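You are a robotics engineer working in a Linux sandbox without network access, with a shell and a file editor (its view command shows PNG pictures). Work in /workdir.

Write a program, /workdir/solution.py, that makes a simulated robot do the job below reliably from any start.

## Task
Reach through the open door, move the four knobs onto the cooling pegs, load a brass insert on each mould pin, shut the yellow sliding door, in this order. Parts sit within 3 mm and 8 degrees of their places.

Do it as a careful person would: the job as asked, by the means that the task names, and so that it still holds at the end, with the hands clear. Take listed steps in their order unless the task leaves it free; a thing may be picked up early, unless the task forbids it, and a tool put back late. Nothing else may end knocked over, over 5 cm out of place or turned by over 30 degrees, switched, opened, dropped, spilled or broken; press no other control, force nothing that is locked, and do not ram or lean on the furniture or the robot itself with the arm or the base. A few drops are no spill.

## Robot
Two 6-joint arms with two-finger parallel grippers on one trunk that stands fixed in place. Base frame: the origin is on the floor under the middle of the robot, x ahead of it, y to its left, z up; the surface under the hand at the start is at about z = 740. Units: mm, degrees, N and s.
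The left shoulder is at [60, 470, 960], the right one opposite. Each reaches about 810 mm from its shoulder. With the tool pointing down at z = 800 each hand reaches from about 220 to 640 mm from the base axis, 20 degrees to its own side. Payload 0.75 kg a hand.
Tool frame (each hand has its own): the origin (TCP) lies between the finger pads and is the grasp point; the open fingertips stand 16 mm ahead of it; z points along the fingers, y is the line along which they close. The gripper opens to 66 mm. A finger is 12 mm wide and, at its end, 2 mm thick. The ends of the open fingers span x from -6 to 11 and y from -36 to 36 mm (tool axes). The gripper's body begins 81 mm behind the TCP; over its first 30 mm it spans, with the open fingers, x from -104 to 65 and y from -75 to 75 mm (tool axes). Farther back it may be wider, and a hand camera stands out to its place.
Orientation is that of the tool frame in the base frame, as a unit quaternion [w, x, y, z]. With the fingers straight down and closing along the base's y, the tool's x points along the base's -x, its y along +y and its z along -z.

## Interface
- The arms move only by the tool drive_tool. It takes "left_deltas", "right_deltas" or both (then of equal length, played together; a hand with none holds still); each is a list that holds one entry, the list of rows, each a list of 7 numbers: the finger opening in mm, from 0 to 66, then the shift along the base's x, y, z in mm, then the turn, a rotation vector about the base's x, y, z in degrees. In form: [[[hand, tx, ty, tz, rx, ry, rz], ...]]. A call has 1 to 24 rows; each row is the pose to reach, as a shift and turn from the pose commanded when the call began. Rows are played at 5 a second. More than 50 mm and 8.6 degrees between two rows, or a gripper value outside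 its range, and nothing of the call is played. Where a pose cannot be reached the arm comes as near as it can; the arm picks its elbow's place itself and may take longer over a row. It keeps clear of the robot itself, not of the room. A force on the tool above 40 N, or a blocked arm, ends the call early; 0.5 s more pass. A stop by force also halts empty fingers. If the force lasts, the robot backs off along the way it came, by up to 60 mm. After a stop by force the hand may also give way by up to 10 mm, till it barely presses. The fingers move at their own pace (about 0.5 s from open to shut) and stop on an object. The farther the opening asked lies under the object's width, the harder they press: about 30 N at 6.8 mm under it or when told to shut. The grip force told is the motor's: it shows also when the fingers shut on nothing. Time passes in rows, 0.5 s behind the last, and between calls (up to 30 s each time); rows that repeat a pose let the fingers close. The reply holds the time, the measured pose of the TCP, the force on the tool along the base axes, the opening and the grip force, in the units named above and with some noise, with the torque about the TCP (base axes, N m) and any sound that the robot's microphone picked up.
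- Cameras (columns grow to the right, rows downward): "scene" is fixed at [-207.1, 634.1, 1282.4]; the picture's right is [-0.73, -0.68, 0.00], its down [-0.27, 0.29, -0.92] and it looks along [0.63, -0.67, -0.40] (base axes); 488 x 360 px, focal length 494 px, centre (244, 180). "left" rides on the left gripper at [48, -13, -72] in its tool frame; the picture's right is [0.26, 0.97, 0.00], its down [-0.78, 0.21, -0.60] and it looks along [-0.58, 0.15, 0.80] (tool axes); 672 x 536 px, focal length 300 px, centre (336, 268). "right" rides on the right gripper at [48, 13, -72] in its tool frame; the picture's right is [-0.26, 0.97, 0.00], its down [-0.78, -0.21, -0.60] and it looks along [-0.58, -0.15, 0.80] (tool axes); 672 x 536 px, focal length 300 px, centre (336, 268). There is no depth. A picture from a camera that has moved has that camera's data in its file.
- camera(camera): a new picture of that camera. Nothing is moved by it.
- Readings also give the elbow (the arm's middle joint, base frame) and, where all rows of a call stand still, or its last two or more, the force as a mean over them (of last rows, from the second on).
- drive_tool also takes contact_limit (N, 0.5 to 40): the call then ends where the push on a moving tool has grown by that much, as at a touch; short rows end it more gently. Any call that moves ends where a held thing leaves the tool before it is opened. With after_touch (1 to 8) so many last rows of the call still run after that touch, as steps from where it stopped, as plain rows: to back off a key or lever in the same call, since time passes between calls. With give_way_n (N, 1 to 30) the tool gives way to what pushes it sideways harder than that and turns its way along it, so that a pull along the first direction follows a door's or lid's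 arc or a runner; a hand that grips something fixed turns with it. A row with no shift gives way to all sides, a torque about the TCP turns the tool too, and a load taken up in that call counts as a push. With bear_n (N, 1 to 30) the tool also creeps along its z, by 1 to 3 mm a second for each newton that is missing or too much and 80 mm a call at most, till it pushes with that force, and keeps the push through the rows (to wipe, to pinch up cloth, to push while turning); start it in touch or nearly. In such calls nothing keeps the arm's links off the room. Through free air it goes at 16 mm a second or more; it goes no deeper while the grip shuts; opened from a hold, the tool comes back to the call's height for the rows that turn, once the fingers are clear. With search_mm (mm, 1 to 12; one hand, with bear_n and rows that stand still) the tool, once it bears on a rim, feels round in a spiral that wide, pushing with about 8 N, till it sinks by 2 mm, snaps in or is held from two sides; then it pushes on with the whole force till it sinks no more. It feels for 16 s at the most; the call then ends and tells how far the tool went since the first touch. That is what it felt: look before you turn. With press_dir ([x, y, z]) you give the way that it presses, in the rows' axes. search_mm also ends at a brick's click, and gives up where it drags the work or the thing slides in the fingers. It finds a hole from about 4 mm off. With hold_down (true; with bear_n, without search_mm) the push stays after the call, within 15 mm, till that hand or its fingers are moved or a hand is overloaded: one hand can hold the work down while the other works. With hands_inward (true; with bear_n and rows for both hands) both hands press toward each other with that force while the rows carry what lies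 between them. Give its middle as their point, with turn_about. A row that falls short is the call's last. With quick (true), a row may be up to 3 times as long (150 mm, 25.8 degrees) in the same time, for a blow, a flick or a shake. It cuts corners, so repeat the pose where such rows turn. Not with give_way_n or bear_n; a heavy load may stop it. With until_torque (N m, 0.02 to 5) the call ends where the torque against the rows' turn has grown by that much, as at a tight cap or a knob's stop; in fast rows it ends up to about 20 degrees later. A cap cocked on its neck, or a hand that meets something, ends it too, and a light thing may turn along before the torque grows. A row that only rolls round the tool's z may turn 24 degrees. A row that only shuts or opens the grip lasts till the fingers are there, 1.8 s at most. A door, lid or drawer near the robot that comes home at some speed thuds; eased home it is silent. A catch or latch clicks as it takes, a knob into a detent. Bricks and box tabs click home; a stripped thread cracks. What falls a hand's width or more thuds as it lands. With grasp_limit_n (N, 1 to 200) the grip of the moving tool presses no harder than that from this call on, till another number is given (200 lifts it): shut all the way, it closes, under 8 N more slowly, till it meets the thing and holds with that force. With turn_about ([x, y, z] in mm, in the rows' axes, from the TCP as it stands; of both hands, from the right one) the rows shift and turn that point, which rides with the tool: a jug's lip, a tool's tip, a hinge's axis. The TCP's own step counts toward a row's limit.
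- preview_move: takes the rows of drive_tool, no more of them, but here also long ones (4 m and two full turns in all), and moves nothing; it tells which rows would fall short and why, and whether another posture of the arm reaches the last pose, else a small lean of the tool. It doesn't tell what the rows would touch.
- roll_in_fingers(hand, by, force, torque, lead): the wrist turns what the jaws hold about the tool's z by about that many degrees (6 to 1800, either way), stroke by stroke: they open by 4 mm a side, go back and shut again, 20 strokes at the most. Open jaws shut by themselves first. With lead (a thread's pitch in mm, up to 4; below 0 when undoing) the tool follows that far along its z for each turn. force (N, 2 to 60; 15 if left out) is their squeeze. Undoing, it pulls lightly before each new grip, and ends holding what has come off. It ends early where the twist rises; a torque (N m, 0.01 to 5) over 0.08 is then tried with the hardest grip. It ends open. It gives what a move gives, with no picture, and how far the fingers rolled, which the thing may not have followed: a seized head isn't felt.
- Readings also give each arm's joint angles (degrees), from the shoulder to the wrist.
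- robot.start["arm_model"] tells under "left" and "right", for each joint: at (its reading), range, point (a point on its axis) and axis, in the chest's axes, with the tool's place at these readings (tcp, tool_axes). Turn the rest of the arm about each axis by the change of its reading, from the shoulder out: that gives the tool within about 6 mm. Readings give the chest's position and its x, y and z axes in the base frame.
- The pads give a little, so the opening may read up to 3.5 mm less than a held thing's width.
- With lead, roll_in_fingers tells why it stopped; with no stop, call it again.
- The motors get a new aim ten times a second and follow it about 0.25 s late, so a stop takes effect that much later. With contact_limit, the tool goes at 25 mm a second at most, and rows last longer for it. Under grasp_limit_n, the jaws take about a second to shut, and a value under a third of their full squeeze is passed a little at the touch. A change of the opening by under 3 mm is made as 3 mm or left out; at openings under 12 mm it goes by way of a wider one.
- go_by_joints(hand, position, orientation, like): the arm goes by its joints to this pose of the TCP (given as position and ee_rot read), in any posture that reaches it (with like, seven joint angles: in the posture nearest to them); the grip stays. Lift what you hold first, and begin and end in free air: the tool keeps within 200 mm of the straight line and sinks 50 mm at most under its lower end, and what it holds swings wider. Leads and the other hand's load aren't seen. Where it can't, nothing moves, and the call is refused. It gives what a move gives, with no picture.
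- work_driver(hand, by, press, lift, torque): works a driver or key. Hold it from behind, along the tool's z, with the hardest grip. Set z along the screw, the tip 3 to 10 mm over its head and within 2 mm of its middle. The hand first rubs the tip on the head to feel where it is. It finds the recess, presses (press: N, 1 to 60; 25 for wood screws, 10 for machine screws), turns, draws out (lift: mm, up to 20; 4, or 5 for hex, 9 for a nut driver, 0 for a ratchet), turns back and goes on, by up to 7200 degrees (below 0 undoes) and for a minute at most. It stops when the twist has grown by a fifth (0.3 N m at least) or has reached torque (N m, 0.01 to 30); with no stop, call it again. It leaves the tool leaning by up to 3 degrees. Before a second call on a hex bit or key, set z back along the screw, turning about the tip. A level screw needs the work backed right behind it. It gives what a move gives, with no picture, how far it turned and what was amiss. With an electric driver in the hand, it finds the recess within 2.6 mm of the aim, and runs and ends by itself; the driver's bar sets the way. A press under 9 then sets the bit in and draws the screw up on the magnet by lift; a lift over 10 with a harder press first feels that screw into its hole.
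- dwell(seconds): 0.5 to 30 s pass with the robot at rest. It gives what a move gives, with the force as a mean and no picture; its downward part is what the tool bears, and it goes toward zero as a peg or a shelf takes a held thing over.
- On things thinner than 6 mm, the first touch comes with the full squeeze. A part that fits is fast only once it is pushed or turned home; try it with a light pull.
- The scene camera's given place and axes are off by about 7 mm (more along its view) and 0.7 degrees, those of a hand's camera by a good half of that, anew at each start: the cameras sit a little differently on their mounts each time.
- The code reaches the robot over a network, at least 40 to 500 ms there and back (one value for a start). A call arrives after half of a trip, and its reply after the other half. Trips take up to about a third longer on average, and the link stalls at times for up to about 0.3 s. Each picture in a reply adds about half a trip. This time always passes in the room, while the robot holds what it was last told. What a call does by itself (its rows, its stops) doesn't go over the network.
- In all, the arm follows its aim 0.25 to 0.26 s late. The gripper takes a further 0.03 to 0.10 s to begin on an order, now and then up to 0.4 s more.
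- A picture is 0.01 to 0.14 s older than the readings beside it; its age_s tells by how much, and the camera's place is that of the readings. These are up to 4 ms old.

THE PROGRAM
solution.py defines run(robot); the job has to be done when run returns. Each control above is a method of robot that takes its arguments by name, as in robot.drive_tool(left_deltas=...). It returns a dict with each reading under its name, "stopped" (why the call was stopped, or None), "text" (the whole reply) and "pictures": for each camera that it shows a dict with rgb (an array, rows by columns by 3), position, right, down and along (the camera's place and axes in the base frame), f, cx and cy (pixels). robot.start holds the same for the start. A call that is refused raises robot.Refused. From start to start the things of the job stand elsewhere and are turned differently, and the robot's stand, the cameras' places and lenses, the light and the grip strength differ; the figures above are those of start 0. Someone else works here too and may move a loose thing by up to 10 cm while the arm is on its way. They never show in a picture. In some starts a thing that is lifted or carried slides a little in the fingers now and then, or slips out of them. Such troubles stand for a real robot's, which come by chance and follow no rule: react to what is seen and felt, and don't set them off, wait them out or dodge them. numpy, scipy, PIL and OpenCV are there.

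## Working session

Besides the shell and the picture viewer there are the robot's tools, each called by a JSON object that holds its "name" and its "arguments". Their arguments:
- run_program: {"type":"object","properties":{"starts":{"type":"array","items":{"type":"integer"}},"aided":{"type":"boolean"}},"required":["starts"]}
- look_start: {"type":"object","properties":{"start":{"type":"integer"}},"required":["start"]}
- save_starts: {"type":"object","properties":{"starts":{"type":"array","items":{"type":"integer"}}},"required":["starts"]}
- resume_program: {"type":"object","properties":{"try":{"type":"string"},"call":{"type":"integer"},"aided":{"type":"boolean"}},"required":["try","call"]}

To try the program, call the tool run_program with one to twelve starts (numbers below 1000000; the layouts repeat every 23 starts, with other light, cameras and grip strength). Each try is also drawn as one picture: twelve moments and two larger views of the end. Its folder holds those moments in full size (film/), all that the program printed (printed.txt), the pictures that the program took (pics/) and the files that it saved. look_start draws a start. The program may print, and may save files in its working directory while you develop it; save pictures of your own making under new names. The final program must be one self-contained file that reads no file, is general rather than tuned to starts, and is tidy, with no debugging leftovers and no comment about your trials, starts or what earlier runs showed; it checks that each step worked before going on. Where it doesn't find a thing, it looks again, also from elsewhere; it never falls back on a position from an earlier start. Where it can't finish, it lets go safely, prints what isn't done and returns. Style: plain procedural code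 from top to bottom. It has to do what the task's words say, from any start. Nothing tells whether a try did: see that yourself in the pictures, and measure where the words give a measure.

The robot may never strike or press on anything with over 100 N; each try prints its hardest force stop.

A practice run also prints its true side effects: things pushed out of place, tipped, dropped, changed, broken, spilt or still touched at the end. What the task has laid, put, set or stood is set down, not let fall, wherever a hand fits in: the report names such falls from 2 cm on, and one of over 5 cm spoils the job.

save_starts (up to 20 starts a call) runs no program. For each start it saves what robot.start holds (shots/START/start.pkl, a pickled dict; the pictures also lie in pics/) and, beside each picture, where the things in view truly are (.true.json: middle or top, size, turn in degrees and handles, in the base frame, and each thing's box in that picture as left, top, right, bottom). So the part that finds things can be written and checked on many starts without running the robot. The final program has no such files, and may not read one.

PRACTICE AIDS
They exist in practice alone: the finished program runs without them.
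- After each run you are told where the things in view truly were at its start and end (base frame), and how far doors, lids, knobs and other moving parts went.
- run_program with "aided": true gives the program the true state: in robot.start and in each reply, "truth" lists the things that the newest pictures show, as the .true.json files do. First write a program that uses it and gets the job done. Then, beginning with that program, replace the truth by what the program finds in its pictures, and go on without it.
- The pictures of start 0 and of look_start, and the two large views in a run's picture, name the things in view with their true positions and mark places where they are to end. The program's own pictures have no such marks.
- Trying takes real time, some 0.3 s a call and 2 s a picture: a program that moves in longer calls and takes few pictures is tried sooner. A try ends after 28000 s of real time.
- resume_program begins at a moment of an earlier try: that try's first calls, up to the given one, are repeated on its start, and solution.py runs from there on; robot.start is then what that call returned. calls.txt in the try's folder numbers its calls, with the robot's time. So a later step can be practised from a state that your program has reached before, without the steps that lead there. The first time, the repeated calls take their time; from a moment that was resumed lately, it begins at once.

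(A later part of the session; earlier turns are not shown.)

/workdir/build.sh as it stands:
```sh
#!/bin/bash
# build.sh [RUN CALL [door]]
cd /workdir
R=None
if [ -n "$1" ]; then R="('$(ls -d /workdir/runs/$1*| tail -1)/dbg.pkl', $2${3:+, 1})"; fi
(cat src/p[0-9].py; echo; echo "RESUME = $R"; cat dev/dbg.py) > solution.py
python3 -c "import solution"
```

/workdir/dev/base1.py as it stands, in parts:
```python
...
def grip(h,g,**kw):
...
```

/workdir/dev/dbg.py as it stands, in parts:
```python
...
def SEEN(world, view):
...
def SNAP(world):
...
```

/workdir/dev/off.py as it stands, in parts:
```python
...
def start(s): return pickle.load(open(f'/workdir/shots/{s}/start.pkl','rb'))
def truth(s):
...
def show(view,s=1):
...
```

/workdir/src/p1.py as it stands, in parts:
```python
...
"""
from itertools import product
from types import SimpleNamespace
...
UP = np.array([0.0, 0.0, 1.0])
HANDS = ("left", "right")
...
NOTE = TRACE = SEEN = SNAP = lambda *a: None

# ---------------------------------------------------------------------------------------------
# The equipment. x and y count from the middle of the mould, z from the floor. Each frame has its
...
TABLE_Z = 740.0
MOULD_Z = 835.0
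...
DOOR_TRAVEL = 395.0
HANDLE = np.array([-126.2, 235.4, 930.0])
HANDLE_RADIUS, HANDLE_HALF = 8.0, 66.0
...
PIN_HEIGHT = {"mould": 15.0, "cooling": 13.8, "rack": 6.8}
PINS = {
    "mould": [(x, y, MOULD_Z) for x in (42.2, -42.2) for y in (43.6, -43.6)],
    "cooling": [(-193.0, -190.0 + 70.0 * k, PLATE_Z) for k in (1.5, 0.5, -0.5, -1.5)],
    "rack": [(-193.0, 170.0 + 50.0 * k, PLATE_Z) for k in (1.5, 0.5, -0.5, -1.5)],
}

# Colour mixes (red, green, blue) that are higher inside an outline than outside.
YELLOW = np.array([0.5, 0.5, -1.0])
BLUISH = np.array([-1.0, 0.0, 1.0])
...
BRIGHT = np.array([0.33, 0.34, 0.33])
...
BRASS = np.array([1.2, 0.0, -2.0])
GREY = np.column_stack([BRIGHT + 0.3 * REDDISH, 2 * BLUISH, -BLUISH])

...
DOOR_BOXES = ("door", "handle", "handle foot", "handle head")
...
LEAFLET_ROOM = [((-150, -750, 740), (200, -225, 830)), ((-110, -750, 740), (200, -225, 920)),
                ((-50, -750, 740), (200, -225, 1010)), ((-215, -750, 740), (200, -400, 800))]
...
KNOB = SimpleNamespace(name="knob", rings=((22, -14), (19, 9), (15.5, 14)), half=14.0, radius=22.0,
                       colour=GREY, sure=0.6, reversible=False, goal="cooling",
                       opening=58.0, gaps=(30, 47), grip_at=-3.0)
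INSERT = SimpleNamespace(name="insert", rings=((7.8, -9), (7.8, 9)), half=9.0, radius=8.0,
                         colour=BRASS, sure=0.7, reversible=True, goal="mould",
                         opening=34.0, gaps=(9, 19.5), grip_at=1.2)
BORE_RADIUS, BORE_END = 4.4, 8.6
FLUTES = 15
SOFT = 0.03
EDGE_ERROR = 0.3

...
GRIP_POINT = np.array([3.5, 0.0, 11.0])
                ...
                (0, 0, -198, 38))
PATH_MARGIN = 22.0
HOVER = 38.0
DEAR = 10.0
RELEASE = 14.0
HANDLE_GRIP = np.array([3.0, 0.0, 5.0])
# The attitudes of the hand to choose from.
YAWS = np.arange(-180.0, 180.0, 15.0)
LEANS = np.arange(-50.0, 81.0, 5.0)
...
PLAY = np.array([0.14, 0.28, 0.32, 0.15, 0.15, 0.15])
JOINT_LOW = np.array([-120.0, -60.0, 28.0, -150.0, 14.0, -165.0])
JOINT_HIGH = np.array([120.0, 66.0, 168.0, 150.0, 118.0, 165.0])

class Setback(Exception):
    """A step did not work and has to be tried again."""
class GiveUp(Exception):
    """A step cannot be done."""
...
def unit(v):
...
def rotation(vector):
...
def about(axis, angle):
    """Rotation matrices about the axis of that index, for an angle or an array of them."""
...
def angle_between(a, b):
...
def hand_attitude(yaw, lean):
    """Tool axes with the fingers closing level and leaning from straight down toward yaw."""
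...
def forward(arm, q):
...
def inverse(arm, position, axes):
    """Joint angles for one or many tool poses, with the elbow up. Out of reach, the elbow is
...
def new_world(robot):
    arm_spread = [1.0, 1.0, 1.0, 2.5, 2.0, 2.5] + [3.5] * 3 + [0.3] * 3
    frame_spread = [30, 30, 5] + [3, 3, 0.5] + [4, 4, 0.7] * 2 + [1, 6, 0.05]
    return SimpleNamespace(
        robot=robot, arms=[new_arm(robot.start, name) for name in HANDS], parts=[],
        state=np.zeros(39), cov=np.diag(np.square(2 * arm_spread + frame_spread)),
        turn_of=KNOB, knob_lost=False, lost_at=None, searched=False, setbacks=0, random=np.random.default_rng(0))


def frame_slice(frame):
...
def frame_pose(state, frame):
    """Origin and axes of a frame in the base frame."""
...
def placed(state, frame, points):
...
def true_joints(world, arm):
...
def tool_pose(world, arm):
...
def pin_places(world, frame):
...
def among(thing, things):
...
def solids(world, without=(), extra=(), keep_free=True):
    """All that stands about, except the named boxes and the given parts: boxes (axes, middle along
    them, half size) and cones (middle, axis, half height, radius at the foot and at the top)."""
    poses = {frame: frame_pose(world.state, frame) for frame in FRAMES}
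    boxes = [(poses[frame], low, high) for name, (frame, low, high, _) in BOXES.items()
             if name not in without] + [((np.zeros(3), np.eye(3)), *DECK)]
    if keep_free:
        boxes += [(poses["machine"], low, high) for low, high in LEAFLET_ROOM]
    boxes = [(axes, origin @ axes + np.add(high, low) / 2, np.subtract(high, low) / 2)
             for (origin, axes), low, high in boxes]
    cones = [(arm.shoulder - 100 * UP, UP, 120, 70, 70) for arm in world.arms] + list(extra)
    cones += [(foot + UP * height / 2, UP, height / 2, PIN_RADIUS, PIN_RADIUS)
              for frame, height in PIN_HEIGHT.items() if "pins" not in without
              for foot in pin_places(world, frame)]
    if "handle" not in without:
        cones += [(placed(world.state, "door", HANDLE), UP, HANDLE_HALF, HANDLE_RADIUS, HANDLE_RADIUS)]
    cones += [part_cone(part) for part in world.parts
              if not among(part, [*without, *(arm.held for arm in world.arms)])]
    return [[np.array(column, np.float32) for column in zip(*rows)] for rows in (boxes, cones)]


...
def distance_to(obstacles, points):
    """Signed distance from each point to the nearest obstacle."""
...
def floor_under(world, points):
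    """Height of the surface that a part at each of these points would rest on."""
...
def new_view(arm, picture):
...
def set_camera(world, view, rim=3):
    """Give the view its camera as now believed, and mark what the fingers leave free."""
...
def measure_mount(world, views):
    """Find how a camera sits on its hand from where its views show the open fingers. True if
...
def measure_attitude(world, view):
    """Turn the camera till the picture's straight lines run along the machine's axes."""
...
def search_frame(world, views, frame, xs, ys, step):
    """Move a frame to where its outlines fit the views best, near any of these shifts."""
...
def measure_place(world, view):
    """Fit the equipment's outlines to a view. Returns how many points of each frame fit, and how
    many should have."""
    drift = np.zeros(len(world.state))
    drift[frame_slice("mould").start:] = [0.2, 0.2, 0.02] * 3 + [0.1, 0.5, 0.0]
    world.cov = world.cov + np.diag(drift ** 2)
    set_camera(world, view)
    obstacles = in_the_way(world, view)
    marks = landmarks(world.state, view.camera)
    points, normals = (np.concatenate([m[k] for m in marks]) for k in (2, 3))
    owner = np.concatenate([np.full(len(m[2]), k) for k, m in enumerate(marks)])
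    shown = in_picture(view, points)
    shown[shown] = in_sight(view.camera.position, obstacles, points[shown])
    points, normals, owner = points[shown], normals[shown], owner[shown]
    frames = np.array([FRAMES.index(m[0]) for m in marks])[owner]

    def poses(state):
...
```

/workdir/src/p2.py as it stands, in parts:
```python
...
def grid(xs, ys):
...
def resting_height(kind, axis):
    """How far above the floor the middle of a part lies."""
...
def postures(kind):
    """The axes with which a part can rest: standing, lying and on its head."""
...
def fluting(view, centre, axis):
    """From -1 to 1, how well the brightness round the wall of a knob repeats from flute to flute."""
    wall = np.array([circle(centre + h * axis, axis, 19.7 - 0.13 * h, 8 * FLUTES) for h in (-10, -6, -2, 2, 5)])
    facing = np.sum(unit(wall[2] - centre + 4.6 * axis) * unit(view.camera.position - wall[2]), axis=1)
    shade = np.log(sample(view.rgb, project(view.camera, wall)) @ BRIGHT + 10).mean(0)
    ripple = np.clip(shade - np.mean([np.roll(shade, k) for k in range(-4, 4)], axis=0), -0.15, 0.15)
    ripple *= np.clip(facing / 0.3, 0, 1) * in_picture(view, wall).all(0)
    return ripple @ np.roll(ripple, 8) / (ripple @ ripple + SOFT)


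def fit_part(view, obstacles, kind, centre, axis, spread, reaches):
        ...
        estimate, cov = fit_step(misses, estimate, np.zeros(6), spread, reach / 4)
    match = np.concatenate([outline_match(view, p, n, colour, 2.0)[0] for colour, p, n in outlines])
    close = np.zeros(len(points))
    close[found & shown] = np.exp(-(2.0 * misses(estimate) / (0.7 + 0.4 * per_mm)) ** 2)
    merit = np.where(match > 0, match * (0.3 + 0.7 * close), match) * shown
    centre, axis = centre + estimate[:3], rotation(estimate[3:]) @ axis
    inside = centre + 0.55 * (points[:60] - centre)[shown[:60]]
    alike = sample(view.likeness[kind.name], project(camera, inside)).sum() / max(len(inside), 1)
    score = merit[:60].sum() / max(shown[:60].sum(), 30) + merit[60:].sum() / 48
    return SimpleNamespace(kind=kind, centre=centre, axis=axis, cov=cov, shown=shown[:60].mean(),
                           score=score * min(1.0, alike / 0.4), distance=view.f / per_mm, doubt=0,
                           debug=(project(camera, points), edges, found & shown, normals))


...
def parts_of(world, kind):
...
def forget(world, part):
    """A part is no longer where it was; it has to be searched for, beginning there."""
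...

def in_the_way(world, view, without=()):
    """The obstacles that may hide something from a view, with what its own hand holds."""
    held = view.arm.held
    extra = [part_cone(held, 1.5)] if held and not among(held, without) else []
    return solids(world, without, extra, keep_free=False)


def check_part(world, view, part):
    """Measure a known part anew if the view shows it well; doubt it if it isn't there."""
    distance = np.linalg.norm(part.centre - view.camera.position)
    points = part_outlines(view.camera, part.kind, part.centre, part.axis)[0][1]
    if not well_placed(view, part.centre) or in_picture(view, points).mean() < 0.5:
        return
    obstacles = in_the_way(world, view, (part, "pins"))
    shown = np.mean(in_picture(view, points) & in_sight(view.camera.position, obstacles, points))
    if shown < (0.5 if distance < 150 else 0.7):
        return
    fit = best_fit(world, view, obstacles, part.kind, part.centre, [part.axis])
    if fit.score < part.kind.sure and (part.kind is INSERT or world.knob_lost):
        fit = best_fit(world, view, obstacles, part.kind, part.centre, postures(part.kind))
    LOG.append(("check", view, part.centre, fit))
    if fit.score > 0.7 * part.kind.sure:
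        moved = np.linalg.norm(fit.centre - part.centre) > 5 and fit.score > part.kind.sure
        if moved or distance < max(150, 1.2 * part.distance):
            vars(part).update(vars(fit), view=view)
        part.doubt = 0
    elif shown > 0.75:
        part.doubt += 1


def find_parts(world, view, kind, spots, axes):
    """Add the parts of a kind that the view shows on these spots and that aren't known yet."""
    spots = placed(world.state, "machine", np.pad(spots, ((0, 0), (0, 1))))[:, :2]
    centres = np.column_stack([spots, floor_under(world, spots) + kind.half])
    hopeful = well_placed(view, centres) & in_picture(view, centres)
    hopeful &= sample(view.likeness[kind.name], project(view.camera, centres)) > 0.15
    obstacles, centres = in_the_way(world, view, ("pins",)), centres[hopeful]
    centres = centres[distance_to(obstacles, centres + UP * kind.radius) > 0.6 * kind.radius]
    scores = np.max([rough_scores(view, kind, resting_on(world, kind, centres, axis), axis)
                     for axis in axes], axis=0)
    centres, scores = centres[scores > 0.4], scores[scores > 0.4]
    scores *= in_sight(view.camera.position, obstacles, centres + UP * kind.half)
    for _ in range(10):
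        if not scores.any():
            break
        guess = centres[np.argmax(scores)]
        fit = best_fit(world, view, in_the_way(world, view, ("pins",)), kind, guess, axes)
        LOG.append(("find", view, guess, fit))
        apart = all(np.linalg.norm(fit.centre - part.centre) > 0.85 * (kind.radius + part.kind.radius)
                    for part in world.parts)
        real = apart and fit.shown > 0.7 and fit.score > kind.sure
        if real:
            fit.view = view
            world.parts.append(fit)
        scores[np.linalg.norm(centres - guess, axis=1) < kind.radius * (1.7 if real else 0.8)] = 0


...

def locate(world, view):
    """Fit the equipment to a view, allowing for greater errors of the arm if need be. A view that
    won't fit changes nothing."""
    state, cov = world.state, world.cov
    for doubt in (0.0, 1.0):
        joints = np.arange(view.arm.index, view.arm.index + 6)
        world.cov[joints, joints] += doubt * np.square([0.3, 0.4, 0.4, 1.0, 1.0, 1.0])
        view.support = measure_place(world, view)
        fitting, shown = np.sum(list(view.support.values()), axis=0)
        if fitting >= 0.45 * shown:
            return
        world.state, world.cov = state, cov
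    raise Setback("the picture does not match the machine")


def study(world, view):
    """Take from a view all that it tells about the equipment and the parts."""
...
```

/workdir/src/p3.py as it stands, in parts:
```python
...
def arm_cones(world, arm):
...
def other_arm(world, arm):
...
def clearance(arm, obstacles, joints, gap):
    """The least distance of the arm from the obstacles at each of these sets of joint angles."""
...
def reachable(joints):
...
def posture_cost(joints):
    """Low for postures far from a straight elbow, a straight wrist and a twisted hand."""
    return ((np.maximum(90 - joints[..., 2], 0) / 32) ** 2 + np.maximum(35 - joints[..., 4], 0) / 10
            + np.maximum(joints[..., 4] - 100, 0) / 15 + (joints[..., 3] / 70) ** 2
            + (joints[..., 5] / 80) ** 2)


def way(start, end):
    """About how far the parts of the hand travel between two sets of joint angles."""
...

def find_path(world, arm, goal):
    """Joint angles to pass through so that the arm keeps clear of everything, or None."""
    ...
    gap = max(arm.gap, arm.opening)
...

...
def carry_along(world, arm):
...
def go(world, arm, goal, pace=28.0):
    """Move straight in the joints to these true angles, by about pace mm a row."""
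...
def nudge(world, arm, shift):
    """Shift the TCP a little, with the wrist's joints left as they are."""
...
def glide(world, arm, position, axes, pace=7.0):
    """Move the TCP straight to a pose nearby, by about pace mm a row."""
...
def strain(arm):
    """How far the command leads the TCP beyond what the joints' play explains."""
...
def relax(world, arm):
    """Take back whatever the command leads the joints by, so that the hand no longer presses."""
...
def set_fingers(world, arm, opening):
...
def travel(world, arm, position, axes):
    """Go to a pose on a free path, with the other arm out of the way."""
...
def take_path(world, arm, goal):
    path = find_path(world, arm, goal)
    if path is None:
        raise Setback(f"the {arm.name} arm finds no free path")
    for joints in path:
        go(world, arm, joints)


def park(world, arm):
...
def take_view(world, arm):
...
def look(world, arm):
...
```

```bash
cd /workdir; python3 - <<'E'
def sub(f, a, b, n=1):
    p=open(f).read(); assert p.count(a)>=1, (f,a); assert n==0 or p.count(a)==n, (f,a,p.count(a)); open(f,'w').write(p.replace(a,b))
f='src/p1.py'
sub(f,"FLUTES = 15\nSOFT = 0.03\n","FLUTES = 16\n")
sub(f,"2 * BLUISH, -BLUISH])","2 * BLUISH, 2 * BLUISH - 0.7 * BRIGHT, -BLUISH])")
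sub(f,"colour=GREY, sure=0.6, reversible","colour=GREY, likely=0.65, sure=0.85, reversible")
sub(f,"colour=BRASS, sure=0.7, reversible","colour=BRASS, likely=0.5, sure=0.7, reversible")
sub(f,"gaps=(30, 47)","gaps=(22, 47)")
sub(f,"JOINT_LOW = np.array([-120.0, -60.0, 28.0, -150.0, 14.0, -165.0])\nJOINT_HIGH = np.array([120.0, 66.0, 168.0, 150.0, 118.0, 165.0])",
      "JOINT_LOW = np.array([-120.0, -60.0, 28.0, -162.0, 14.0, -164.0])\nJOINT_HIGH = np.array([120.0, 66.0, 169.0, 162.0, 118.0, 164.0])")
sub(f,"YAWS = np.arange(-180.0, 180.0, 15.0)","YAWS = np.arange(-180.0, 180.0, 10.0)\nSKEWS = np.array([-20.0, -10.0, 0.0, 10.0, 20.0])")
sub(f,"""        boxes += [(poses["machine"], low, high) for low, high in LEAFLET_ROOM]""",
"""        boxes += [(poses["machine"], np.add(low, (world.leaflet_back, 0, 0)), high) for low, high in LEAFLET_ROOM]""")
sub(f,"turn_of=KNOB, knob_lost=False, lost_at=None, searched=False, setbacks=0, random=np.random.default_rng(0))",
      "turn_of=KNOB, knob_lost=False, lost_at=None, searched=False, leaflet_back=0.0, setbacks=0,\n        random=np.random.default_rng(0))")
sub(f,'''def in_the_way''','',0) if False else None
sub(f,"    obstacles = in_the_way(world, view)\n    marks","    obstacles = in_the_way(world, view, keep_free=True)\n    marks")
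f='src/p2.py'
sub(f,"ripple @ ripple + SOFT","ripple @ ripple + 0.01")
sub(f,'''    score = merit[:60].sum() / max(shown[:60].sum(), 30) + merit[60:].sum() / 48
''','''    score = merit[:60].sum() / max(shown[:60].sum(), 30)
    score += fluting(view, centre, axis) if kind is KNOB else merit[60:].sum() / 48
''')
sub(f,"def in_the_way(world, view, without=()):","def in_the_way(world, view, without=(), keep_free=False):")
sub(f,"return solids(world, without, extra, keep_free=False)","return solids(world, without, extra, keep_free)")
sub(f,"if fit.score > 0.7 * part.kind.sure:","if fit.score > part.kind.likely:")
sub(f,"    for _ in range(10):\n        if not scores.any():","    for _ in range(14):\n        if not scores.any():")

f='src/p3.py'
p=open(f).read()
a=p.index("def find_path"); b=p.index("# ------",a)
p=p[:a]+'''def hand_marks(arm, joints):
    """Where the TCP and the hand's farthest corner are."""
    positions, attitudes = forward(arm, joints)
    return np.stack([positions, positions + attitudes @ [-100.0, 0.0, -110.0]], axis=-2)


def waypoints(world, arm, ends, spread):
    """Joint angles drawn by chance round the ends of a move and between them, mostly farther back
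    and higher. Some keep the hand's attitude and some the wrist's joints."""
    draw = world.random
    between = ends[0] + np.clip(draw.uniform(-0.6, 1.6, (400, 1)), 0, 1) * (ends[1] - ends[0])
    positions, attitudes = forward(arm, between)
    size = spread * draw.uniform(0.15, 1, (400, 1))
    nodes = inverse(arm, positions + size * draw.uniform((-150, -90, -20), (30, 90, 170), (400, 3)),
                    rotation(size * draw.normal(0, 10, (400, 3))) @ attitudes)
    nodes[::2, 3:] = between[::2, 3:] + size[::2] * draw.normal(0, 10, (200, 3))
    return nodes[reachable(nodes)]


def find_path(world, arm, goal):
    """Joint angles to pass through so that the arm keeps clear of everything."""
    obstacles = solids(world, extra=arm_cones(world, other_arm(world, arm)))
    gap = max(arm.gap, arm.opening)
    ends = np.array([true_joints(world, arm), goal])
    room_at_ends = clearance(arm, obstacles, ends, gap)

    def clear(joints, margin):
        gone = np.linalg.norm(hand_marks(arm, joints)[:, None] - hand_marks(arm, ends), axis=-1).max(-1)
        needed = np.min(room_at_ends - 1.5 + gone * margin / 180, axis=1)
        return clearance(arm, obstacles, joints, gap) >= np.minimum(needed, margin)

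    def clear_between(start, end, margin):
        return clear(np.linspace(start, end, 3 + int(way(start, end) / 10)), margin).all()

    if clear_between(*ends, 22.0):
        return ends[1:]
    for margin, spread in ((22.0, 0.6), (22.0, 1.2), (14.0, 1.0), (9.0, 1.6)):
        nodes = waypoints(world, arm, ends, spread)
        nodes = np.vstack([ends, nodes[clear(nodes, 1.2 * margin)]])
        lengths = way(nodes[:, None], nodes) ** 1.1 + 80
        proven = set()
        for _ in range(200):
            total, before = dijkstra(lengths, indices=1, return_predecessors=True)
            if not np.isfinite(total[0]):
                break
            route = [0]
            while route[-1] != 1:
                route.append(before[route[-1]])
            for a, b in zip(route, route[1:]):
                if (a, b) not in proven and not clear_between(nodes[a], nodes[b], margin):
                    lengths[a, b] = lengths[b, a] = np.inf
                    break
                proven.add((a, b))
            else:
                return nodes[route[1:]]
    raise Setback(f"the {arm.name} arm finds no free path")


'''+p[b:]
open(f,'w').write(p)
sub(f,'''    path = find_path(world, arm, goal)
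    if path is None:
        raise Setback(f"the {arm.name} arm finds no free path")
    for joints in path:
''','''    for joints in find_path(world, arm, goal):
''')
sub(f,"(joints[..., 3] / 70) ** 2\n            + (joints[..., 5] / 80) ** 2)","np.log1p((joints[..., 3] / 70) ** 2)\n            + np.log1p((joints[..., 5] / 80) ** 2))")
sub('src/p1.py',"PATH_MARGIN = 22.0\n","")
E
cat > src/p4.py <<'E'


# ---------------------------------------------------------------------------------------------
# Choosing what to do next. A job is its cost, the arm, the part, the attitude of the grip, the
# part's end that is to be the top, and the target (frame and foot) where it is to stand.
# ---------------------------------------------------------------------------------------------
NO_JOB = (np.inf,)


def cheapest(options):
    return min(options, key=lambda option: option[0], default=NO_JOB)


def pose_costs(world, arm, obstacles, positions, attitudes, gap, rises=(4.0, 18.0, HOVER + 8)):
    """What it costs to come down to each of these poses: infinite where the arm doesn't reach or
    has no room. After setbacks the costs vary by chance, so that other ways are tried."""
    joints = np.array([inverse(arm, positions + rise * UP, attitudes) for rise in rises])
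    good = reachable(joints).all(0) & (np.ptp(joints, axis=0).max(-1) < 45)
    room = np.full(good.shape, np.inf)
    for level in joints:
        if good.any():
            room[good] = np.minimum(room[good], clearance(arm, obstacles, level[good], gap))
            good &= room > 1.0
    costs = posture_cost(joints[0]) + (np.maximum(7 - room, 0) / 1.5) ** 2
    costs += 0.7 * min(world.setbacks, 4) * world.random.random(costs.shape)
    return np.where(good, costs, np.inf)


def attitude_costs(world, arm, obstacles, point, gap, yaws=YAWS):
    """What it costs to bring the fingers down on a point, for each yaw and lean."""
    attitudes = hand_attitude(yaws[:, None], LEANS)
    costs = pose_costs(world, arm, obstacles, point - attitudes @ GRIP_POINT, attitudes, gap)
    return costs + ((LEANS - 12) / 25) ** 2


def stand_costs(world, arm, kind, foot, without=()):
    """The least cost, for each lean, of holding a part that stands at this foot."""
    point = foot + UP * (kind.half + kind.grip_at)
    return attitude_costs(world, arm, solids(world, without), point, kind.opening).min(0)


def at_lean(costs, lean):
    return costs[LEANS == lean].min(initial=np.inf)


def raising_costs(world, kind, foot):
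    """For each yaw, the cost of standing up a part that lies at this foot with its top that way."""
    quarter, half = np.sum(LEANS < LEANS[0] + 90), len(YAWS) // 2
    costs = []
    for arm in world.arms:
        table = attitude_costs(world, arm, solids(world), foot + UP * kind.radius, kind.opening)
        costs += [(table[:, :-quarter] + table.min(0)[quarter:]).min(1),
                  np.roll((table[:, quarter:] + table.min(0)[:-quarter]).min(1), half)]
    costs = np.min(costs, axis=0)
    return np.minimum(costs, np.roll(costs, half)) if kind.reversible else costs


def standing(part):
    return part.axis[2] > 0.9


def lying(part):
    return abs(part.axis[2]) < 0.9


def heading_of(axis):
    return np.degrees(np.arctan2(axis[..., 1], axis[..., 0]))


def grip_point(part, top):
    """Where the fingers take a part of which this end is to be the top."""
    return part.centre + part.kind.grip_at * top + 1.5 * lying(part) * UP


def grips(world, arm, part):
    """The ways to take a part: cost, attitude, the end that is to be the top, and the lean with
    which the hand holds it upright. A lying part can also be taken by its ends, to be shifted."""
    if lying(part):
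        tilt = 5 * round(angle_between(part.axis, UP) / 5)
        yaws, extra = heading_of(part.axis) + SKEWS, (SKEWS[:, None] / 8) ** 2
        choices = [(end * part.axis, yaws + 90 - 90 * side, end * side * tilt)
                   for end in ((1, -1) if part.kind.reversible else (1,)) for side in (1, -1)]
        choices += [(part.axis, yaws + 90 * side, np.inf) for side in (1, -1)]
    elif standing(part):
        choices, extra = [(part.axis, YAWS, 0)], 0.0
    else:
        choices, extra = [(part.axis, YAWS, np.inf)], 20.0 * (np.abs(LEANS) < 40)
    obstacles, ways = solids(world, [part]), []
    for top, yaws, turn in choices:
        costs = attitude_costs(world, arm, obstacles, grip_point(part, top), part.kind.opening, yaws)
        ways += [(column.min(), hand_attitude(yaws[column.argmin()], lean), top, lean + turn)
                 for lean, column in zip(LEANS, (costs + extra).T) if np.isfinite(column.min())]
    return ways


def seated_on(world, part):
    """The index of the pin that a part sits on as it should, or None."""
    offsets = part.centre - UP * part.kind.half - pin_places(world, part.kind.goal)
    index = int(np.argmin(np.linalg.norm(offsets, axis=1)))
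    return index if standing(part) and np.linalg.norm(offsets[index]) < 5.5 else None


def loose_parts(world, kind):
    return [part for part in parts_of(world, kind) if seated_on(world, part) is None]


def parts_near(world, kind, foot, gap):
    """The parts that leave less than this gap to one of a kind that stands at this foot."""
    return [part for part in world.parts if not among(part, [arm.held for arm in world.arms])
            and np.linalg.norm((part.centre - foot)[:2]) < part.kind.radius + kind.radius + gap]


def open_pins(world, kind):
    """The pins, each as frame and foot, that are free for a part of this kind."""
    return [(kind.goal, foot) for foot in PINS[kind.goal]
            if not parts_near(world, kind, placed(world.state, kind.goal, foot), 5)]


def free_spots(world, kind):
    """Places on the table, each as frame and foot, where a part can be set down for a while."""
    return [("machine", foot) for foot in SPOTS
            if not parts_near(world, kind, placed(world.state, "machine", foot), 24)]


def direct_job(world, kind):
    """The next part that one arm can take straight to a pin, when all are shared out best."""
    parts, pins = loose_parts(world, kind), open_pins(world, kind)
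    jobs = [[NO_JOB] * len(pins) for _ in parts]
    for arm in world.arms:
        stands = [stand_costs(world, arm, kind, placed(world.state, *pin)) for pin in pins]
        for row, part in zip(jobs, parts):
            for (cost, attitude, top, lean), k in product(grips(world, arm, part), range(len(pins))):
                total = cost + at_lean(stands[k], lean) + 0.15 * arm.parked
                row[k] = cheapest([row[k], (total, arm, part, attitude, top, pins[k])])
    costs = np.array([[min(job[0], 40) for job in row] for row in jobs]).reshape(len(parts), len(pins))
    return cheapest(jobs[i][k] for i, k in zip(*linear_sum_assignment(costs)))


def staging_job(world, part):
    """The best way to set a part down on a free spot: upright and within reach of an arm that can
    take it on to a pin or, failing that, in whatever way it can rest."""
    kind = part.kind
    ways = [(arm, *grip) for arm in world.arms for grip in grips(world, arm, part)]
    jobs = [(cost + ROUGH, arm, part, attitude, top, None) for arm, cost, attitude, top, _ in ways]
    pins = open_pins(world, kind) or [(kind.goal, foot) for foot in PINS[kind.goal]]
    onward = {arm.name: np.min([stand_costs(world, arm, kind, placed(world.state, *pin), world.parts)
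                                for pin in pins], axis=0) for arm in world.arms}
    for spot in free_spots(world, kind) if ways else ():
        stands = {arm.name: stand_costs(world, arm, kind, placed(world.state, *spot)) for arm in world.arms}
        later = min(20, *(np.min(stands[name] + onward[name]) for name in HANDS))
        jobs += [(cost + at_lean(stands[arm.name], lean) + later, arm, part, attitude, top, spot)
                 for arm, cost, attitude, top, lean in ways]
    return cheapest(jobs)


def next_job(world, kind):
    """The next move toward having all parts of a kind on their pins."""
    job = cheapest(staging_job(world, part) for foot in pin_places(world, kind.goal)
                   for part in parts_near(world, kind, foot, 8) if part.kind is not kind)
    if job[0] == np.inf:
        job = direct_job(world, kind)
        if job[0] > DEAR:
            awkward = [job[2]] if job[0] < np.inf else loose_parts(world, kind)
            job = cheapest([job, *(staging_job(world, part) for part in awkward)])
    return job
E
python3 - <<'E'
def sub(f, a, b, n=1):
    p=open(f).read(); assert p.count(a)>=1, (f,a); assert n==0 or p.count(a)==n, (f,a,p.count(a)); open(f,'w').write(p.replace(a,b))
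sub('/workdir/src/p1.py',"DEAR = 10.0\n","DEAR = 10.0\nROUGH = 30.0\n")
sub('/workdir/src/p1.py',"# Colour mixes","""SPOTS = [(-130.0, y, TABLE_Z) for y in range(-200, 151, 50)] + [(x, 10.0, TABLE_Z) for x in (-170, -205)]

# Colour mixes""")
E
```

```text
(no output)
```

```bash
cd /workdir; python3 - <<'E'
def sub(f, a, b, n=1):
    p=open(f).read(); assert p.count(a)>=1, (f,a); assert n==0 or p.count(a)==n, (f,a,p.count(a)); open(f,'w').write(p.replace(a,b))
sub('src/p4.py',"later = min(20, *(np.min(stands[name] + onward[name]) for name in HANDS))","later = min(np.min(stands[name] + onward[name]) for name in HANDS)")
sub('src/p4.py',"if job[0] > DEAR:","if job[0] > DEAR * (1 + world.detours):")
sub('src/p1.py',"setbacks=0,\n        random","setbacks=0,\n        detours=0, random")
E
cat > src/p5.py <<'E'


# ---------------------------------------------------------------------------------------------
# Looking round
# ---------------------------------------------------------------------------------------------
def inspect(world, spot):
    """Take a picture of a point (base frame) from 200 mm or more, with the arm that best can.
    Returns the view, or None if there is no good one."""
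    attitudes = hand_attitude(YAWS[::2, None], np.arange(-10.0, 41.0, 10.0)).reshape(-1, 3, 3)
    choices = []
    for arm, farther in product(world.arms, (0.0, 1.0)):
        positions = spot - attitudes @ (np.array([24.0, 0.0, 135.0]) + farther * np.array([-8, 0, 70]))
        costs = pose_costs(world, arm, solids(world), positions, attitudes, 130.0, (-15.0, 0.0))
        eyes = positions + attitudes @ arm.mount[0]
        costs += ((angle_between(eyes - spot, UP) - 22) / 15) ** 2 + 0.7 * arm.parked + 3 * farther
        hidden = distance_to(solids(world, world.parts, keep_free=False),
                             np.linspace(spot + 25 * UP, eyes, 25)).min(0) < 3
        best = np.argmin(np.where(hidden, np.inf, costs))
        choices.append((np.inf if hidden[best] else costs[best], arm, positions[best], attitudes[best]))
    cost, arm, position, attitude = cheapest(choices)
    if cost == np.inf:
        return None
    arm.opening = 66.0
    travel(world, arm, position, attitude)
    try:
        return look(world, arm)
    except Setback:
        return None


def well_supported(view, frame):
    fitting, shown = view.support[frame]
    return fitting >= 40 and fitting > 0.55 * shown


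def fit_machine(world, views):
    """Find the cameras' mounts and the machine in these views, which take turns between the
    hands. True if the machine fits them."""
    if not all([measure_mount(world, views[k::2]) for k in range(2)]):
        return False
    for view in views:
        measure_attitude(world, view)
    for view in views:
        set_camera(world, view)
    search_frame(world, views, "machine", np.arange(400, 601, 50), np.arange(-250, 251, 50), 50)
    views = [view for view in views if locate(world, view)]
    for view in views:
        study(world, view)
        SEEN(world, view)
    return sum(well_supported(view, "machine") for view in views) >= 2


def find_machine(world):
    """Draw the hands back from the machine and turn them till their pictures show where it is."""
    views = [new_view(arm, world.robot.start["pictures"][arm.name]) for arm in world.arms]
    prior = world.cov
    for x, yaw, lean in ((245, 50, 0), (225, 20, -12), (215, 70, 0), (205, -10, -8), (230, 35, 10)):
        world.state, world.cov, world.parts = np.zeros(len(prior)), prior.copy(), []
        try:
            for arm in world.arms:
                position, axes = forward(arm, arm.q)
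                position[0] = x
                go(world, arm, inverse(arm, position, axes))
                go(world, arm, inverse(arm, position, hand_attitude(-arm.side * yaw, lean)))
            views += [take_view(world, arm) for arm in world.arms]
            if fit_machine(world, views):
                return
        except Setback as trouble:
            print(f"Setback: {trouble}.")
    raise GiveUp("the machine was not found")


def missing(world):
    return [kind for kind in (KNOB, INSERT) if len(parts_of(world, kind)) < 4]


def search(world):
    """Look from place after place till all the parts are known, nearest to the last loss first."""
    spots = [(-160, y, TABLE_Z) for y in (300, 150, 0, -200, 430, -380)]
    spots += [(-10, y, 780) for y in (145, -145)] + [(110, 0, 835), (-270, 150, 740), (-270, -150, 740)]
    spots.insert(0 if among(KNOB, missing(world)) else 4, (0, 0, MOULD_Z))
    spots = list(placed(world.state, "machine", spots))
    if world.lost_at is not None:
        spots.insert(0, np.append(world.lost_at[:2], floor_under(world, world.lost_at)))
        spots.sort(key=lambda spot: np.linalg.norm((spot - world.lost_at)[:2]))
    world.searched = True
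    for spot in spots:
        if missing(world):
            inspect(world, spot)
            world.knob_lost |= among(KNOB, missing(world))
    if missing(world):
        world.setbacks += 2
        raise Setback(f"not all {missing(world)[0].name}s were found")


def look_again(world, parts):
    """Look at each of these parts anew, and forget those that don't show. Where one lies in the
    room kept for the leaflet, the leaflet must stand farther back."""
    for part in parts:
        part.view, part.distance = None, np.inf
    for part in parts:
        before = part.centre
        if part.view is None:
            inspect(world, part.centre)
        origin, axes = frame_pose(world.state, "machine")
        x, y, _ = (part.centre - origin) @ axes
        if part.view is None:
            forget(world, part)
        elif y < LEAFLET_ROOM[0][1][1] and np.linalg.norm(part.centre - before) < 5:
            back = x + part.kind.radius + 8 - LEAFLET_ROOM[0][0][0]
            world.leaflet_back = max(world.leaflet_back, min(back, 115.0))


# ---------------------------------------------------------------------------------------------
# Taking a part and setting it down
# ---------------------------------------------------------------------------------------------
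def roomy_grip(world, arm, part, attitude, top):
    """The grip point, moved aside a little if that gives the fingers more room."""
    shifts = np.pad(grid(np.arange(-2.0, 2.1), np.arange(-2.0, 2.1)), ((0, 0), (0, 1)))
    points = grip_point(part, top) + shifts
    joints = inverse(arm, points - attitude @ GRIP_POINT + 3 * UP, attitude)
    room = clearance(arm, solids(world, [part]), joints, part.kind.opening)
    return points[np.argmax(np.minimum(room, 4.5) - 0.3 * np.linalg.norm(shifts, axis=1))]


def reach_round(world, arm, point, attitude):
    """Bring the open fingers down on a point."""
    glide(world, arm, point - attitude @ GRIP_POINT + 18 * UP, attitude)
    for _ in range(14):
        position, axes = tool_pose(world, arm)
        miss = point - position - axes @ GRIP_POINT
        aside = np.linalg.norm(miss[:2])
        if (aside < 1.3 and abs(miss[2]) < 1.6) or np.linalg.norm(strain(arm)) > 18:
            break
        nudge(world, arm, np.append(miss[:2], max(miss[2], -7.0 if aside < 3.5 else -1.0)))
    NOTE("at grip", miss)
    if np.linalg.norm(miss) > 4:
        raise Setback("the fingers do not get round the part")


def pick(world, arm, part, attitude, top):
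    kind, planned, axis = part.kind, part.centre, part.axis
    arm.opening = kind.opening
    travel(world, arm, grip_point(part, top) - attitude @ GRIP_POINT + HOVER * UP, attitude)
    part.distance = np.inf
    if look(world, arm) is not part.view:
        look_again(world, [part])
        raise Setback(f"the {kind.name} is not where it was")
    sense = np.sign(part.axis @ axis) if kind.reversible else 1.0
    if np.linalg.norm(part.centre - planned) > 6 or angle_between(sense * part.axis, axis) > 12:
        raise Setback(f"the {kind.name} lies otherwise than it seemed")
    if lying(part):
        turn = about(2, np.degrees(np.cross(axis, sense * part.axis)[2]))
        attitude, top = turn @ attitude, turn @ top
    reach_round(world, arm, roomy_grip(world, arm, part, attitude, top), attitude)
    look(world, arm)
    position, axes = tool_pose(world, arm)
    set_fingers(world, arm, 2 * kind.radius + 5)
    set_fingers(world, arm, 0.0)
    NOTE("gap", arm.gap, (part.centre - position) @ axes)
    if not kind.gaps[0] < arm.gap < kind.gaps[1]:
        raise Setback(f"the fingers missed the {kind.name}")
    by_ends = abs(top @ axes[:, 1]) > 0.7
    arm.held = part
    arm.grip = ((part.centre - position) @ axes * [1, 0, 1],
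                unit(top @ axes * ([0, 1, 0] if by_ends else [1, 0, 1])))
    carry_along(world, arm)
    glide(world, arm, position + HOVER * UP, axes)
    look(world, arm)


def held_foot(part):
    """The point on the floor that the held part would rest over if it were let go as it is."""
    if standing(part):
        return part.centre - part.axis * part.kind.half
    return part.centre - UP * resting_height(part.kind, part.axis)


def tilted_to(attitudes, held_axis, tilt):
    """These attitudes, each turned by as little as gives the held part this tilt."""
    axes = attitudes @ held_axis
    return rotation(unit(np.cross(UP, axes)) * (tilt - angle_between(axes, UP))[..., None]) @ attitudes


def put_attitude(world, arm, target, tilt):
    """The cost and the attitude of the best way to set the held part down with this tilt. A part
    is laid down so that it can be stood up next."""
    kind, foot = arm.held.kind, placed(world.state, *target)
    attitudes = hand_attitude(YAWS[:, None], LEANS).reshape(-1, 3, 3)
    errors = np.abs(angle_between(attitudes @ arm.grip[1], UP) - tilt)
    if errors.min() > 10:
        return np.inf, None
    attitudes = tilted_to(attitudes[errors < errors.min() + 1], arm.grip[1], tilt)
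    positions = foot + UP * resting_height(kind, attitudes[0] @ arm.grip[1]) - attitudes @ arm.grip[0]
    empty = SimpleNamespace(**{**vars(arm), "held": None})
    costs = pose_costs(world, empty, solids(world), positions, attitudes, arm.gap + RELEASE)
    costs += (angle_between(attitudes[..., 2], -UP) / 40) ** 2
    if 45 < tilt < 135 and costs.min() < np.inf:
        costs += np.interp(heading_of(attitudes @ arm.grip[1]), YAWS,
                           np.minimum(raising_costs(world, kind, foot), 60), period=360)
    return costs.min(), attitudes[costs.argmin()]


def choose_target(world, arm, wanted):
    """Where and how to set the held part down: upright on the wanted target if it can still go
    there, else on another pin or a free spot, else on its side or head. Returns the target, the
    attitude and the part's tilt."""
    kind = arm.held.kind
    spots = free_spots(world, kind)
    pins = open_pins(world, kind) if kind is world.turn_of else []
    for tilt, targets in ((0.0, pins + spots), (angle_between(postures(kind)[1], UP), spots), (180.0, spots)):
        choices = []
        for target in targets:
            cost, attitude = put_attitude(world, arm, target, tilt)
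            cost += 0 if target == wanted else 6 if target in pins else 25
            choices.append((cost, target, attitude, tilt))
        if cheapest(choices)[0] < np.inf:
            return cheapest(choices)[1:]
    raise Setback(f"there is no place for the {kind.name}")


def lower(world, arm, target, pin):
    """Lower the held part over a pin of this height. Returns how far above the floor it stops."""
    stalls, lined_up = 0, 0
    for _ in range(40):
        miss = placed(world.state, *target) - held_foot(arm.held)
        height, aside = -miss[2], np.linalg.norm(miss[:2])
        NOTE("lower", miss, stalls, strain(arm), arm.force)
        if height < 1.0 or stalls >= (2 if height < 4 else 5) or np.linalg.norm(strain(arm)) > 22:
            break
        drop = min(4.0, height + 1)
        if height < pin - 4 or not pin:
            miss[:2] = 0
        elif height > pin + 5:
            drop = min(8.0, height - pin - 3)
        elif aside > 0.9 + 0.1 * lined_up and height > pin + 0.5:
            drop, lined_up = height - pin - 3, lined_up + 1
        nudge(world, arm, np.append(miss[:2], -drop))
        sunk = height + (placed(world.state, *target) - held_foot(arm.held))[2]
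        stalls = stalls + 1 if drop >= 2 and sunk < 0.8 else 0
    return height


def put(world, arm, wanted):
    part = arm.held
    target, attitude, tilt = choose_target(world, arm, wanted)
    NOTE("put", target, tilt, attitude[:, 2])
    pin = PIN_HEIGHT.get(target[0], 0.0)

    def above(axes, height):
        rest = resting_height(part.kind, axes @ arm.grip[1])
        return placed(world.state, *target) + UP * (rest + height) - axes @ arm.grip[0]

    travel(world, arm, above(attitude, HOVER + 6), attitude)
    look(world, arm)
    if parts_near(world, part.kind, placed(world.state, *target), 3):
        raise Setback(f"something is in the {part.kind.name}'s place")
    for _ in range(4):
        if abs(angle_between(part.axis, UP) - tilt) > 15:
            raise Setback(f"the {part.kind.name} has turned in the fingers")
        attitude = tilted_to(tool_pose(world, arm)[1], arm.grip[1], tilt)
        glide(world, arm, above(attitude, pin + 13), attitude)
        look(world, arm)
        height = lower(world, arm, target, pin)
        relax(world, arm)
        if height < 5:
            break
    else:
        raise Setback(f"the {part.kind.name} does not go down")
    let_go(world, arm)
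    world.detours = 0 if pin else world.detours + 1
    if look(world, arm) is not part.view:
        look_again(world, [part])


def let_go(world, arm):
    part, arm.held = arm.held, None
    part.distance = np.inf
    part.axis = min(postures(part.kind), key=lambda axis: angle_between(axis, part.axis))
    set_fingers(world, arm, min(arm.gap + RELEASE, 66.0))
    position, axes = tool_pose(world, arm)
    glide(world, arm, position + HOVER * UP, axes)


def recover(world, trouble):
    """After a setback: note what was dropped, and bring the working hand up into free air."""
    print(f"Setback: {trouble}.")
    world.setbacks += 1
    for arm in (arm for arm in world.arms if not arm.parked):
        relax(world, arm)
        if arm.held and arm.gap < arm.held.kind.gaps[0]:
            forget(world, arm.held)
            world.knob_lost |= arm.held.kind is KNOB
            arm.held = None
        if arm.held is None:
            set_fingers(world, arm, max(arm.opening, min(max(arm.gap + RELEASE, 34.0), 66.0)))
        position, axes = tool_pose(world, arm)
        rises = np.arange(0.0, 41.0, 10.0)
        room = clearance(arm, solids(world), inverse(arm, position + np.outer(rises, UP), axes), arm.gap)
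        rise = rises[np.argmax(np.minimum(room, 10))]
        if rise:
            with suppress(Setback):
                glide(world, arm, position + rise * UP, axes)


def all_seated(world, kind):
    return len({seated_on(world, part) for part in parts_of(world, kind)} - {None}) == 4


def confirm(world, kind):
    """Look at the parts of a kind once more; True if each shows on its pin."""
    for part in parts_of(world, kind):
        part.view, part.distance = None, np.inf
    inspect(world, pin_places(world, kind.goal).mean(0))
    look_again(world, [part for part in parts_of(world, kind) if part.view is None])
    return all_seated(world, kind)


def move_parts(world, kind):
    """Bring the four parts of a kind onto their pins, and see that they are there."""
    world.turn_of, world.setbacks, target = kind, 0, None
    for _ in range(80):
        SNAP(world)
        holding = [arm for arm in world.arms if arm.held]
        try:
            if holding:
                put(world, holding[0], target)
                world.setbacks = max(world.setbacks - 2, 0)
            elif all_seated(world, kind):
                if confirm(world, kind):
                    return
            elif (missing(world) and not world.searched) or not loose_parts(world, kind):
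                search(world)
            else:
                job = next_job(world, kind)
                if job is NO_JOB or job[0] == np.inf:
                    look_again(world, loose_parts(world, kind))
                    raise Setback(f"no {kind.name} can be reached")
                _, arm, part, attitude, top, target = job
                NOTE("job", job[0], arm.name, part.kind.name, part.centre, part.axis, target, attitude[:, 2])
                pick(world, arm, part, attitude, top)
        except Setback as trouble:
            recover(world, trouble)
            if world.setbacks > 14:
                break
    raise GiveUp(f"not all {kind.name}s are on their pins")


# ---------------------------------------------------------------------------------------------
# The door
# ---------------------------------------------------------------------------------------------
def door_gap(world):
    return DOOR_TRAVEL + world.state[frame_slice("door")][1]


def door_way(world):
    return -frame_pose(world.state, "door")[1][:, 1]


def handle_pose(world, axes):
    """Where the TCP is when it holds the handle."""
    return placed(world.state, "door", HANDLE) - axes @ HANDLE_GRIP


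def door_job(world):
    """The arm and attitude that can slide the door farthest, and how far that is."""
    slides = np.linspace(0, door_gap(world) + 25, 14)
    moving, fixed = solids(world, ["handle"]), solids(world, DOOR_BOXES)
    jobs = []
    for arm, yaw, lean in product(world.arms, np.arange(-70, 71, 10), np.arange(30, 81, 10)):
        axes = hand_attitude(yaw, lean)
        joints = inverse(arm, handle_pose(world, axes) + np.outer(slides, door_way(world)), axes)
        before = inverse(arm, handle_pose(world, axes) - np.outer([0, 30, 60], axes[:, 2]), axes)
        if reachable(before).all() and clearance(arm, moving, before, 50.0).min() > 7:
            good = reachable(joints) & (clearance(arm, fixed, joints, 50.0) > 15)
            good &= np.abs(np.diff(joints, axis=0, prepend=joints[:1])).max(1) < 30
            count = int(np.cumprod(good).sum())
            if count > 2:
                cost = posture_cost(joints[:count]).max() + (yaw / 45) ** 2 + len(slides) - count
                cost += 8 * (count < len(slides)) + 0.7 * world.setbacks * world.random.random()
                jobs.append((cost, arm, axes, slides[count - 1]))
    if not jobs:
        raise Setback("the door's handle cannot be reached")
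    return cheapest(jobs)[1:]


def push_door(world, arm, goal):
    """Slide the gripped door till its gap is this small or it goes no farther; ease it home."""
    stalls = 0
    for _ in range(40):
        rest, near_home = door_gap(world) - goal, door_gap(world) < 35
        if rest < 3 or stalls >= 3 or arm.gap < 5:
            break
        step = min(rest, 5.0) if near_home else min(rest, door_gap(world) - 25, 100.0)
        position, axes = tool_pose(world, arm)
        glide(world, arm, position + step * door_way(world), axes, pace=2.0 if near_home else 8.0)
        gone = (tool_pose(world, arm)[0] - position) @ door_way(world)
        world.state[frame_slice("door").start + 1] -= gone
        stalls = stalls + 1 if gone < 1.0 else 0
        NOTE("slide", step, gone, door_gap(world), arm.force, arm.gap)
        if not near_home:
            relax(world, arm)


def slide_door(world):
    arm, axes, reach = door_job(world)
    NOTE("door", arm.name, axes[:, 2], reach, door_gap(world))
    arm.opening = 50.0
    travel(world, arm, handle_pose(world, axes) - 60 * axes[:, 2], axes)
    look(world, arm)
    try:
        glide(world, arm, handle_pose(world, axes) - 25 * axes[:, 2], axes)
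        glide(world, arm, handle_pose(world, axes), axes)
        for _ in range(2):
            nudge(world, arm, handle_pose(world, axes) - tool_pose(world, arm)[0])
        set_fingers(world, arm, 0.0)
        NOTE("handle gap", arm.gap)
        if not HANDLE_RADIUS < arm.gap < 2 * HANDLE_RADIUS + 6:
            raise Setback("the fingers missed the handle")
        push_door(world, arm, max(door_gap(world) - reach + 10, -15.0))
    finally:
        world.cov[frame_slice("door"), frame_slice("door")] += np.diag([0.0, 8.0 ** 2, 0.0])
        relax(world, arm)
        set_fingers(world, arm, 50.0)
        position, axes = tool_pose(world, arm)
        glide(world, arm, position - 60 * axes[:, 2], axes)


def shut_door(world):
    """Slide the door by its handle till a picture shows it shut."""
    world.setbacks = 0
    for _ in range(8):
        SNAP(world)
        try:
            slide_door(world)
            view = inspect(world, placed(world.state, "door", (-120.0, 195.6, 760.0)))
            NOTE("door seen", view and view.support, door_gap(world))
            if view and well_supported(view, "door") and door_gap(world) < 3:
                return
        except Setback as trouble:
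            recover(world, trouble)
    raise GiveUp("the door is not shut")


# ---------------------------------------------------------------------------------------------
# The job
# ---------------------------------------------------------------------------------------------
def set_down(world, arm):
    """Put what a hand holds on a free spot or, failing that, straight down."""
    with suppress(Setback):
        put(world, arm, None)
    if arm.held:
        origin, axes = frame_pose(world.state, "machine")
        foot = np.append(arm.held.centre[:2], floor_under(world, arm.held.centre))
        with suppress(Setback):
            lower(world, arm, ("machine", (foot - origin) @ axes), 0.0)
        relax(world, arm)
        let_go(world, arm)


def withdraw(world):
    """Let go of everything and take both hands away."""
    for arm in sorted(world.arms, key=lambda arm: arm.parked):
        for _ in range(3):
            try:
                if arm.held:
                    set_down(world, arm)
                if not arm.parked:
                    park(world, arm)
            except Setback as trouble:
                recover(world, trouble)


def run(robot):
    world = new_world(robot)
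    try:
        find_machine(world)
    except GiveUp as trouble:
        print(f"Nothing is done: {trouble}.")
        return
    steps = ["the knobs are not all on the cooling pegs", "the inserts are not all on the mould pins",
             "the door is not shut"]
    try:
        move_parts(world, KNOB)
        steps.pop(0)
        move_parts(world, INSERT)
        move_parts(world, KNOB)
        steps.pop(0)
        shut_door(world)
        steps.pop(0)
    except GiveUp as trouble:
        print(f"Giving up: {trouble}.")
    withdraw(world)
    print("Not done: " + "; ".join(steps) + "." if steps else "Done.")
E
python3 - <<'E'
def sub(f, a, b, n=1):
    p=open(f).read(); assert p.count(a)>=1, (f,a); assert n==0 or p.count(a)==n, (f,a,p.count(a)); open(f,'w').write(p.replace(a,b))
sub('/workdir/src/p1.py',"from itertools import product","from contextlib import suppress\nfrom itertools import product")
f='/workdir/src/p2.py'
sub(f,'''allowing for greater errors of the arm if need be. A view that
    won't fit changes nothing."""''','''allowing for greater errors of the arm if need be. True if it
    fits; a view that doesn't changes nothing."""''')
sub(f,'''            return
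        world.state, world.cov = state, cov
    raise Setback("the picture does not match the machine")''','''            return True
        world.state, world.cov = state, cov
    return False''')
sub(f,'''    locate(world, view)
    for part''','''    if not locate(world, view):
        raise Setback("the picture does not match the machine")
    for part''')
sub('/workdir/src/p5.py',"if job is NO_JOB or job[0] == np.inf","if job[0] == np.inf")
E
./build.sh; cat > dev/t23.py <<'E'
from off import *
def true_world(s):
    w=new_world(SimpleNamespace(start=start(s))); th=truth(s)+[t for t in truth(s+23) if s+23<40] if s+23<40 else truth(s)
    th=list({(t['name'],tuple(np.round(np.array(t['centre'])/5))):t for t in th}.values())
    d=[t for t in th if 'door' in t['name']][0]['centre']; w.state[24:26]=d[0]+81,d[1]-383.4
    for t in th:
        if 'door' in t['name'] or 'leaf' in t['name']: continue
        if any(np.linalg.norm(p.centre-t['centre'])<5 for p in w.parts): continue
        ax=UP
        if 45<t.get('tilt',0)<135: ax=about(2,t['yaw'])[:,0]
        w.parts.append(SimpleNamespace(kind=KNOB if 'knob' in t['name'] else INSERT,axis=ax,centre=np.array(t['centre'],float),t=t))
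    return w
def yl(a): return round(np.degrees(np.arctan2(-a[0,1],a[1,1]))),round(np.degrees(np.arctan2(-a[2,0],-a[2,2])))
def goto(w,arm,pos,att,what):
    t=time.time(); other=other_arm(w,arm)
    other.q=inverse(other,other.shoulder+[150,60*other.side,20],hand_attitude(20*other.side,0)); other.parked=True; arm.parked=False
    g=inverse(arm,pos,att)
    try: p=find_path(w,arm,g); s='%d'%len(p)
    except Setback: s='NOPATH'
    arm.q=g; return '%s %s %.1fs'%(what,s,time.time()-t)
def play_out(w,kinds=(KNOB,INSERT)):
    o=np.array([*w.state[24:26],0])
    for a in w.arms: a.q=inverse(a,a.shoulder+[150,60*a.side,20],hand_attitude(20*a.side,0)); a.parked=True
    for kind in kinds:
        w.turn_of=kind
        for i in range(12):
            if not loose_parts(w,kind): break
            t=time.time(); job=next_job(w,kind); t=time.time()-t
            if job[0]==np.inf: print('   FAIL',[p.centre-o for p in loose_parts(w,kind)]); return False
            c,arm,part,att,top,target=job; arm.gap=arm.opening=part.kind.opening
            pos=grip_point(part,top)-att@GRIP_POINT; s1=goto(w,arm,pos+HOVER*UP,att,'go'); q=arm.q.copy(); was=part.centre-o
            arm.held=part; arm.gap=2*part.kind.radius-2; arm.opening=0
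            arm.grip=((part.centre-pos)@att*[1,0,1],unit(top@att*([0,1,0] if abs(top@att[:,1])>.7 else [1,0,1])))
            try: tg,att2,tilt=choose_target(w,arm,target)
            except Setback as e: print('   FAIL',e); return False
            part.axis=att2@arm.grip[1]; part.centre=placed(w.state,*tg)+UP*resting_height(part.kind,part.axis)
            s2=goto(w,arm,part.centre+(HOVER+6)*UP-att2@arm.grip[0],att2,'carry'); arm.held=None
            w.detours=0 if tg[0]!='machine' else w.detours+1
            print('  %-6s %-5s'%(part.kind.name,arm.name),was.round().astype(int),yl(att),q[3:].round().astype(int),'->',tg[0],tg[1][:2],round(tilt),yl(att2),arm.q[2:].round().astype(int),'cost %.1f %.1fs'%(c,t),s1,s2,'' if tg==target else 'CHANGED')
    return True
if __name__=='__main__':
  for s in range(int(sys.argv[1]),int(sys.argv[2])):
    w=true_world(s); print('==',s,w.state[24:26],len(w.parts),flush=True); play_out(w)
E
cd dev; (OMP_NUM_THREADS=1 python3 t23.py 0 12 > /tmp/a.txt 2>&1 &  OMP_NUM_THREADS=1 python3 t23.py 12 23 > /tmp/b.txt 2>&1; wait); cat /tmp/a.txt /tmp/b.txt | awk '!/knob/ || /NOPATH|CHANGED|FAIL/ || /cost [0-9][0-9]/ || /cost [6-9]/'
```

```text
Still running in the background as job /tmp/bash_jobs.1000/c648813b7da5 (pid 3535).
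```

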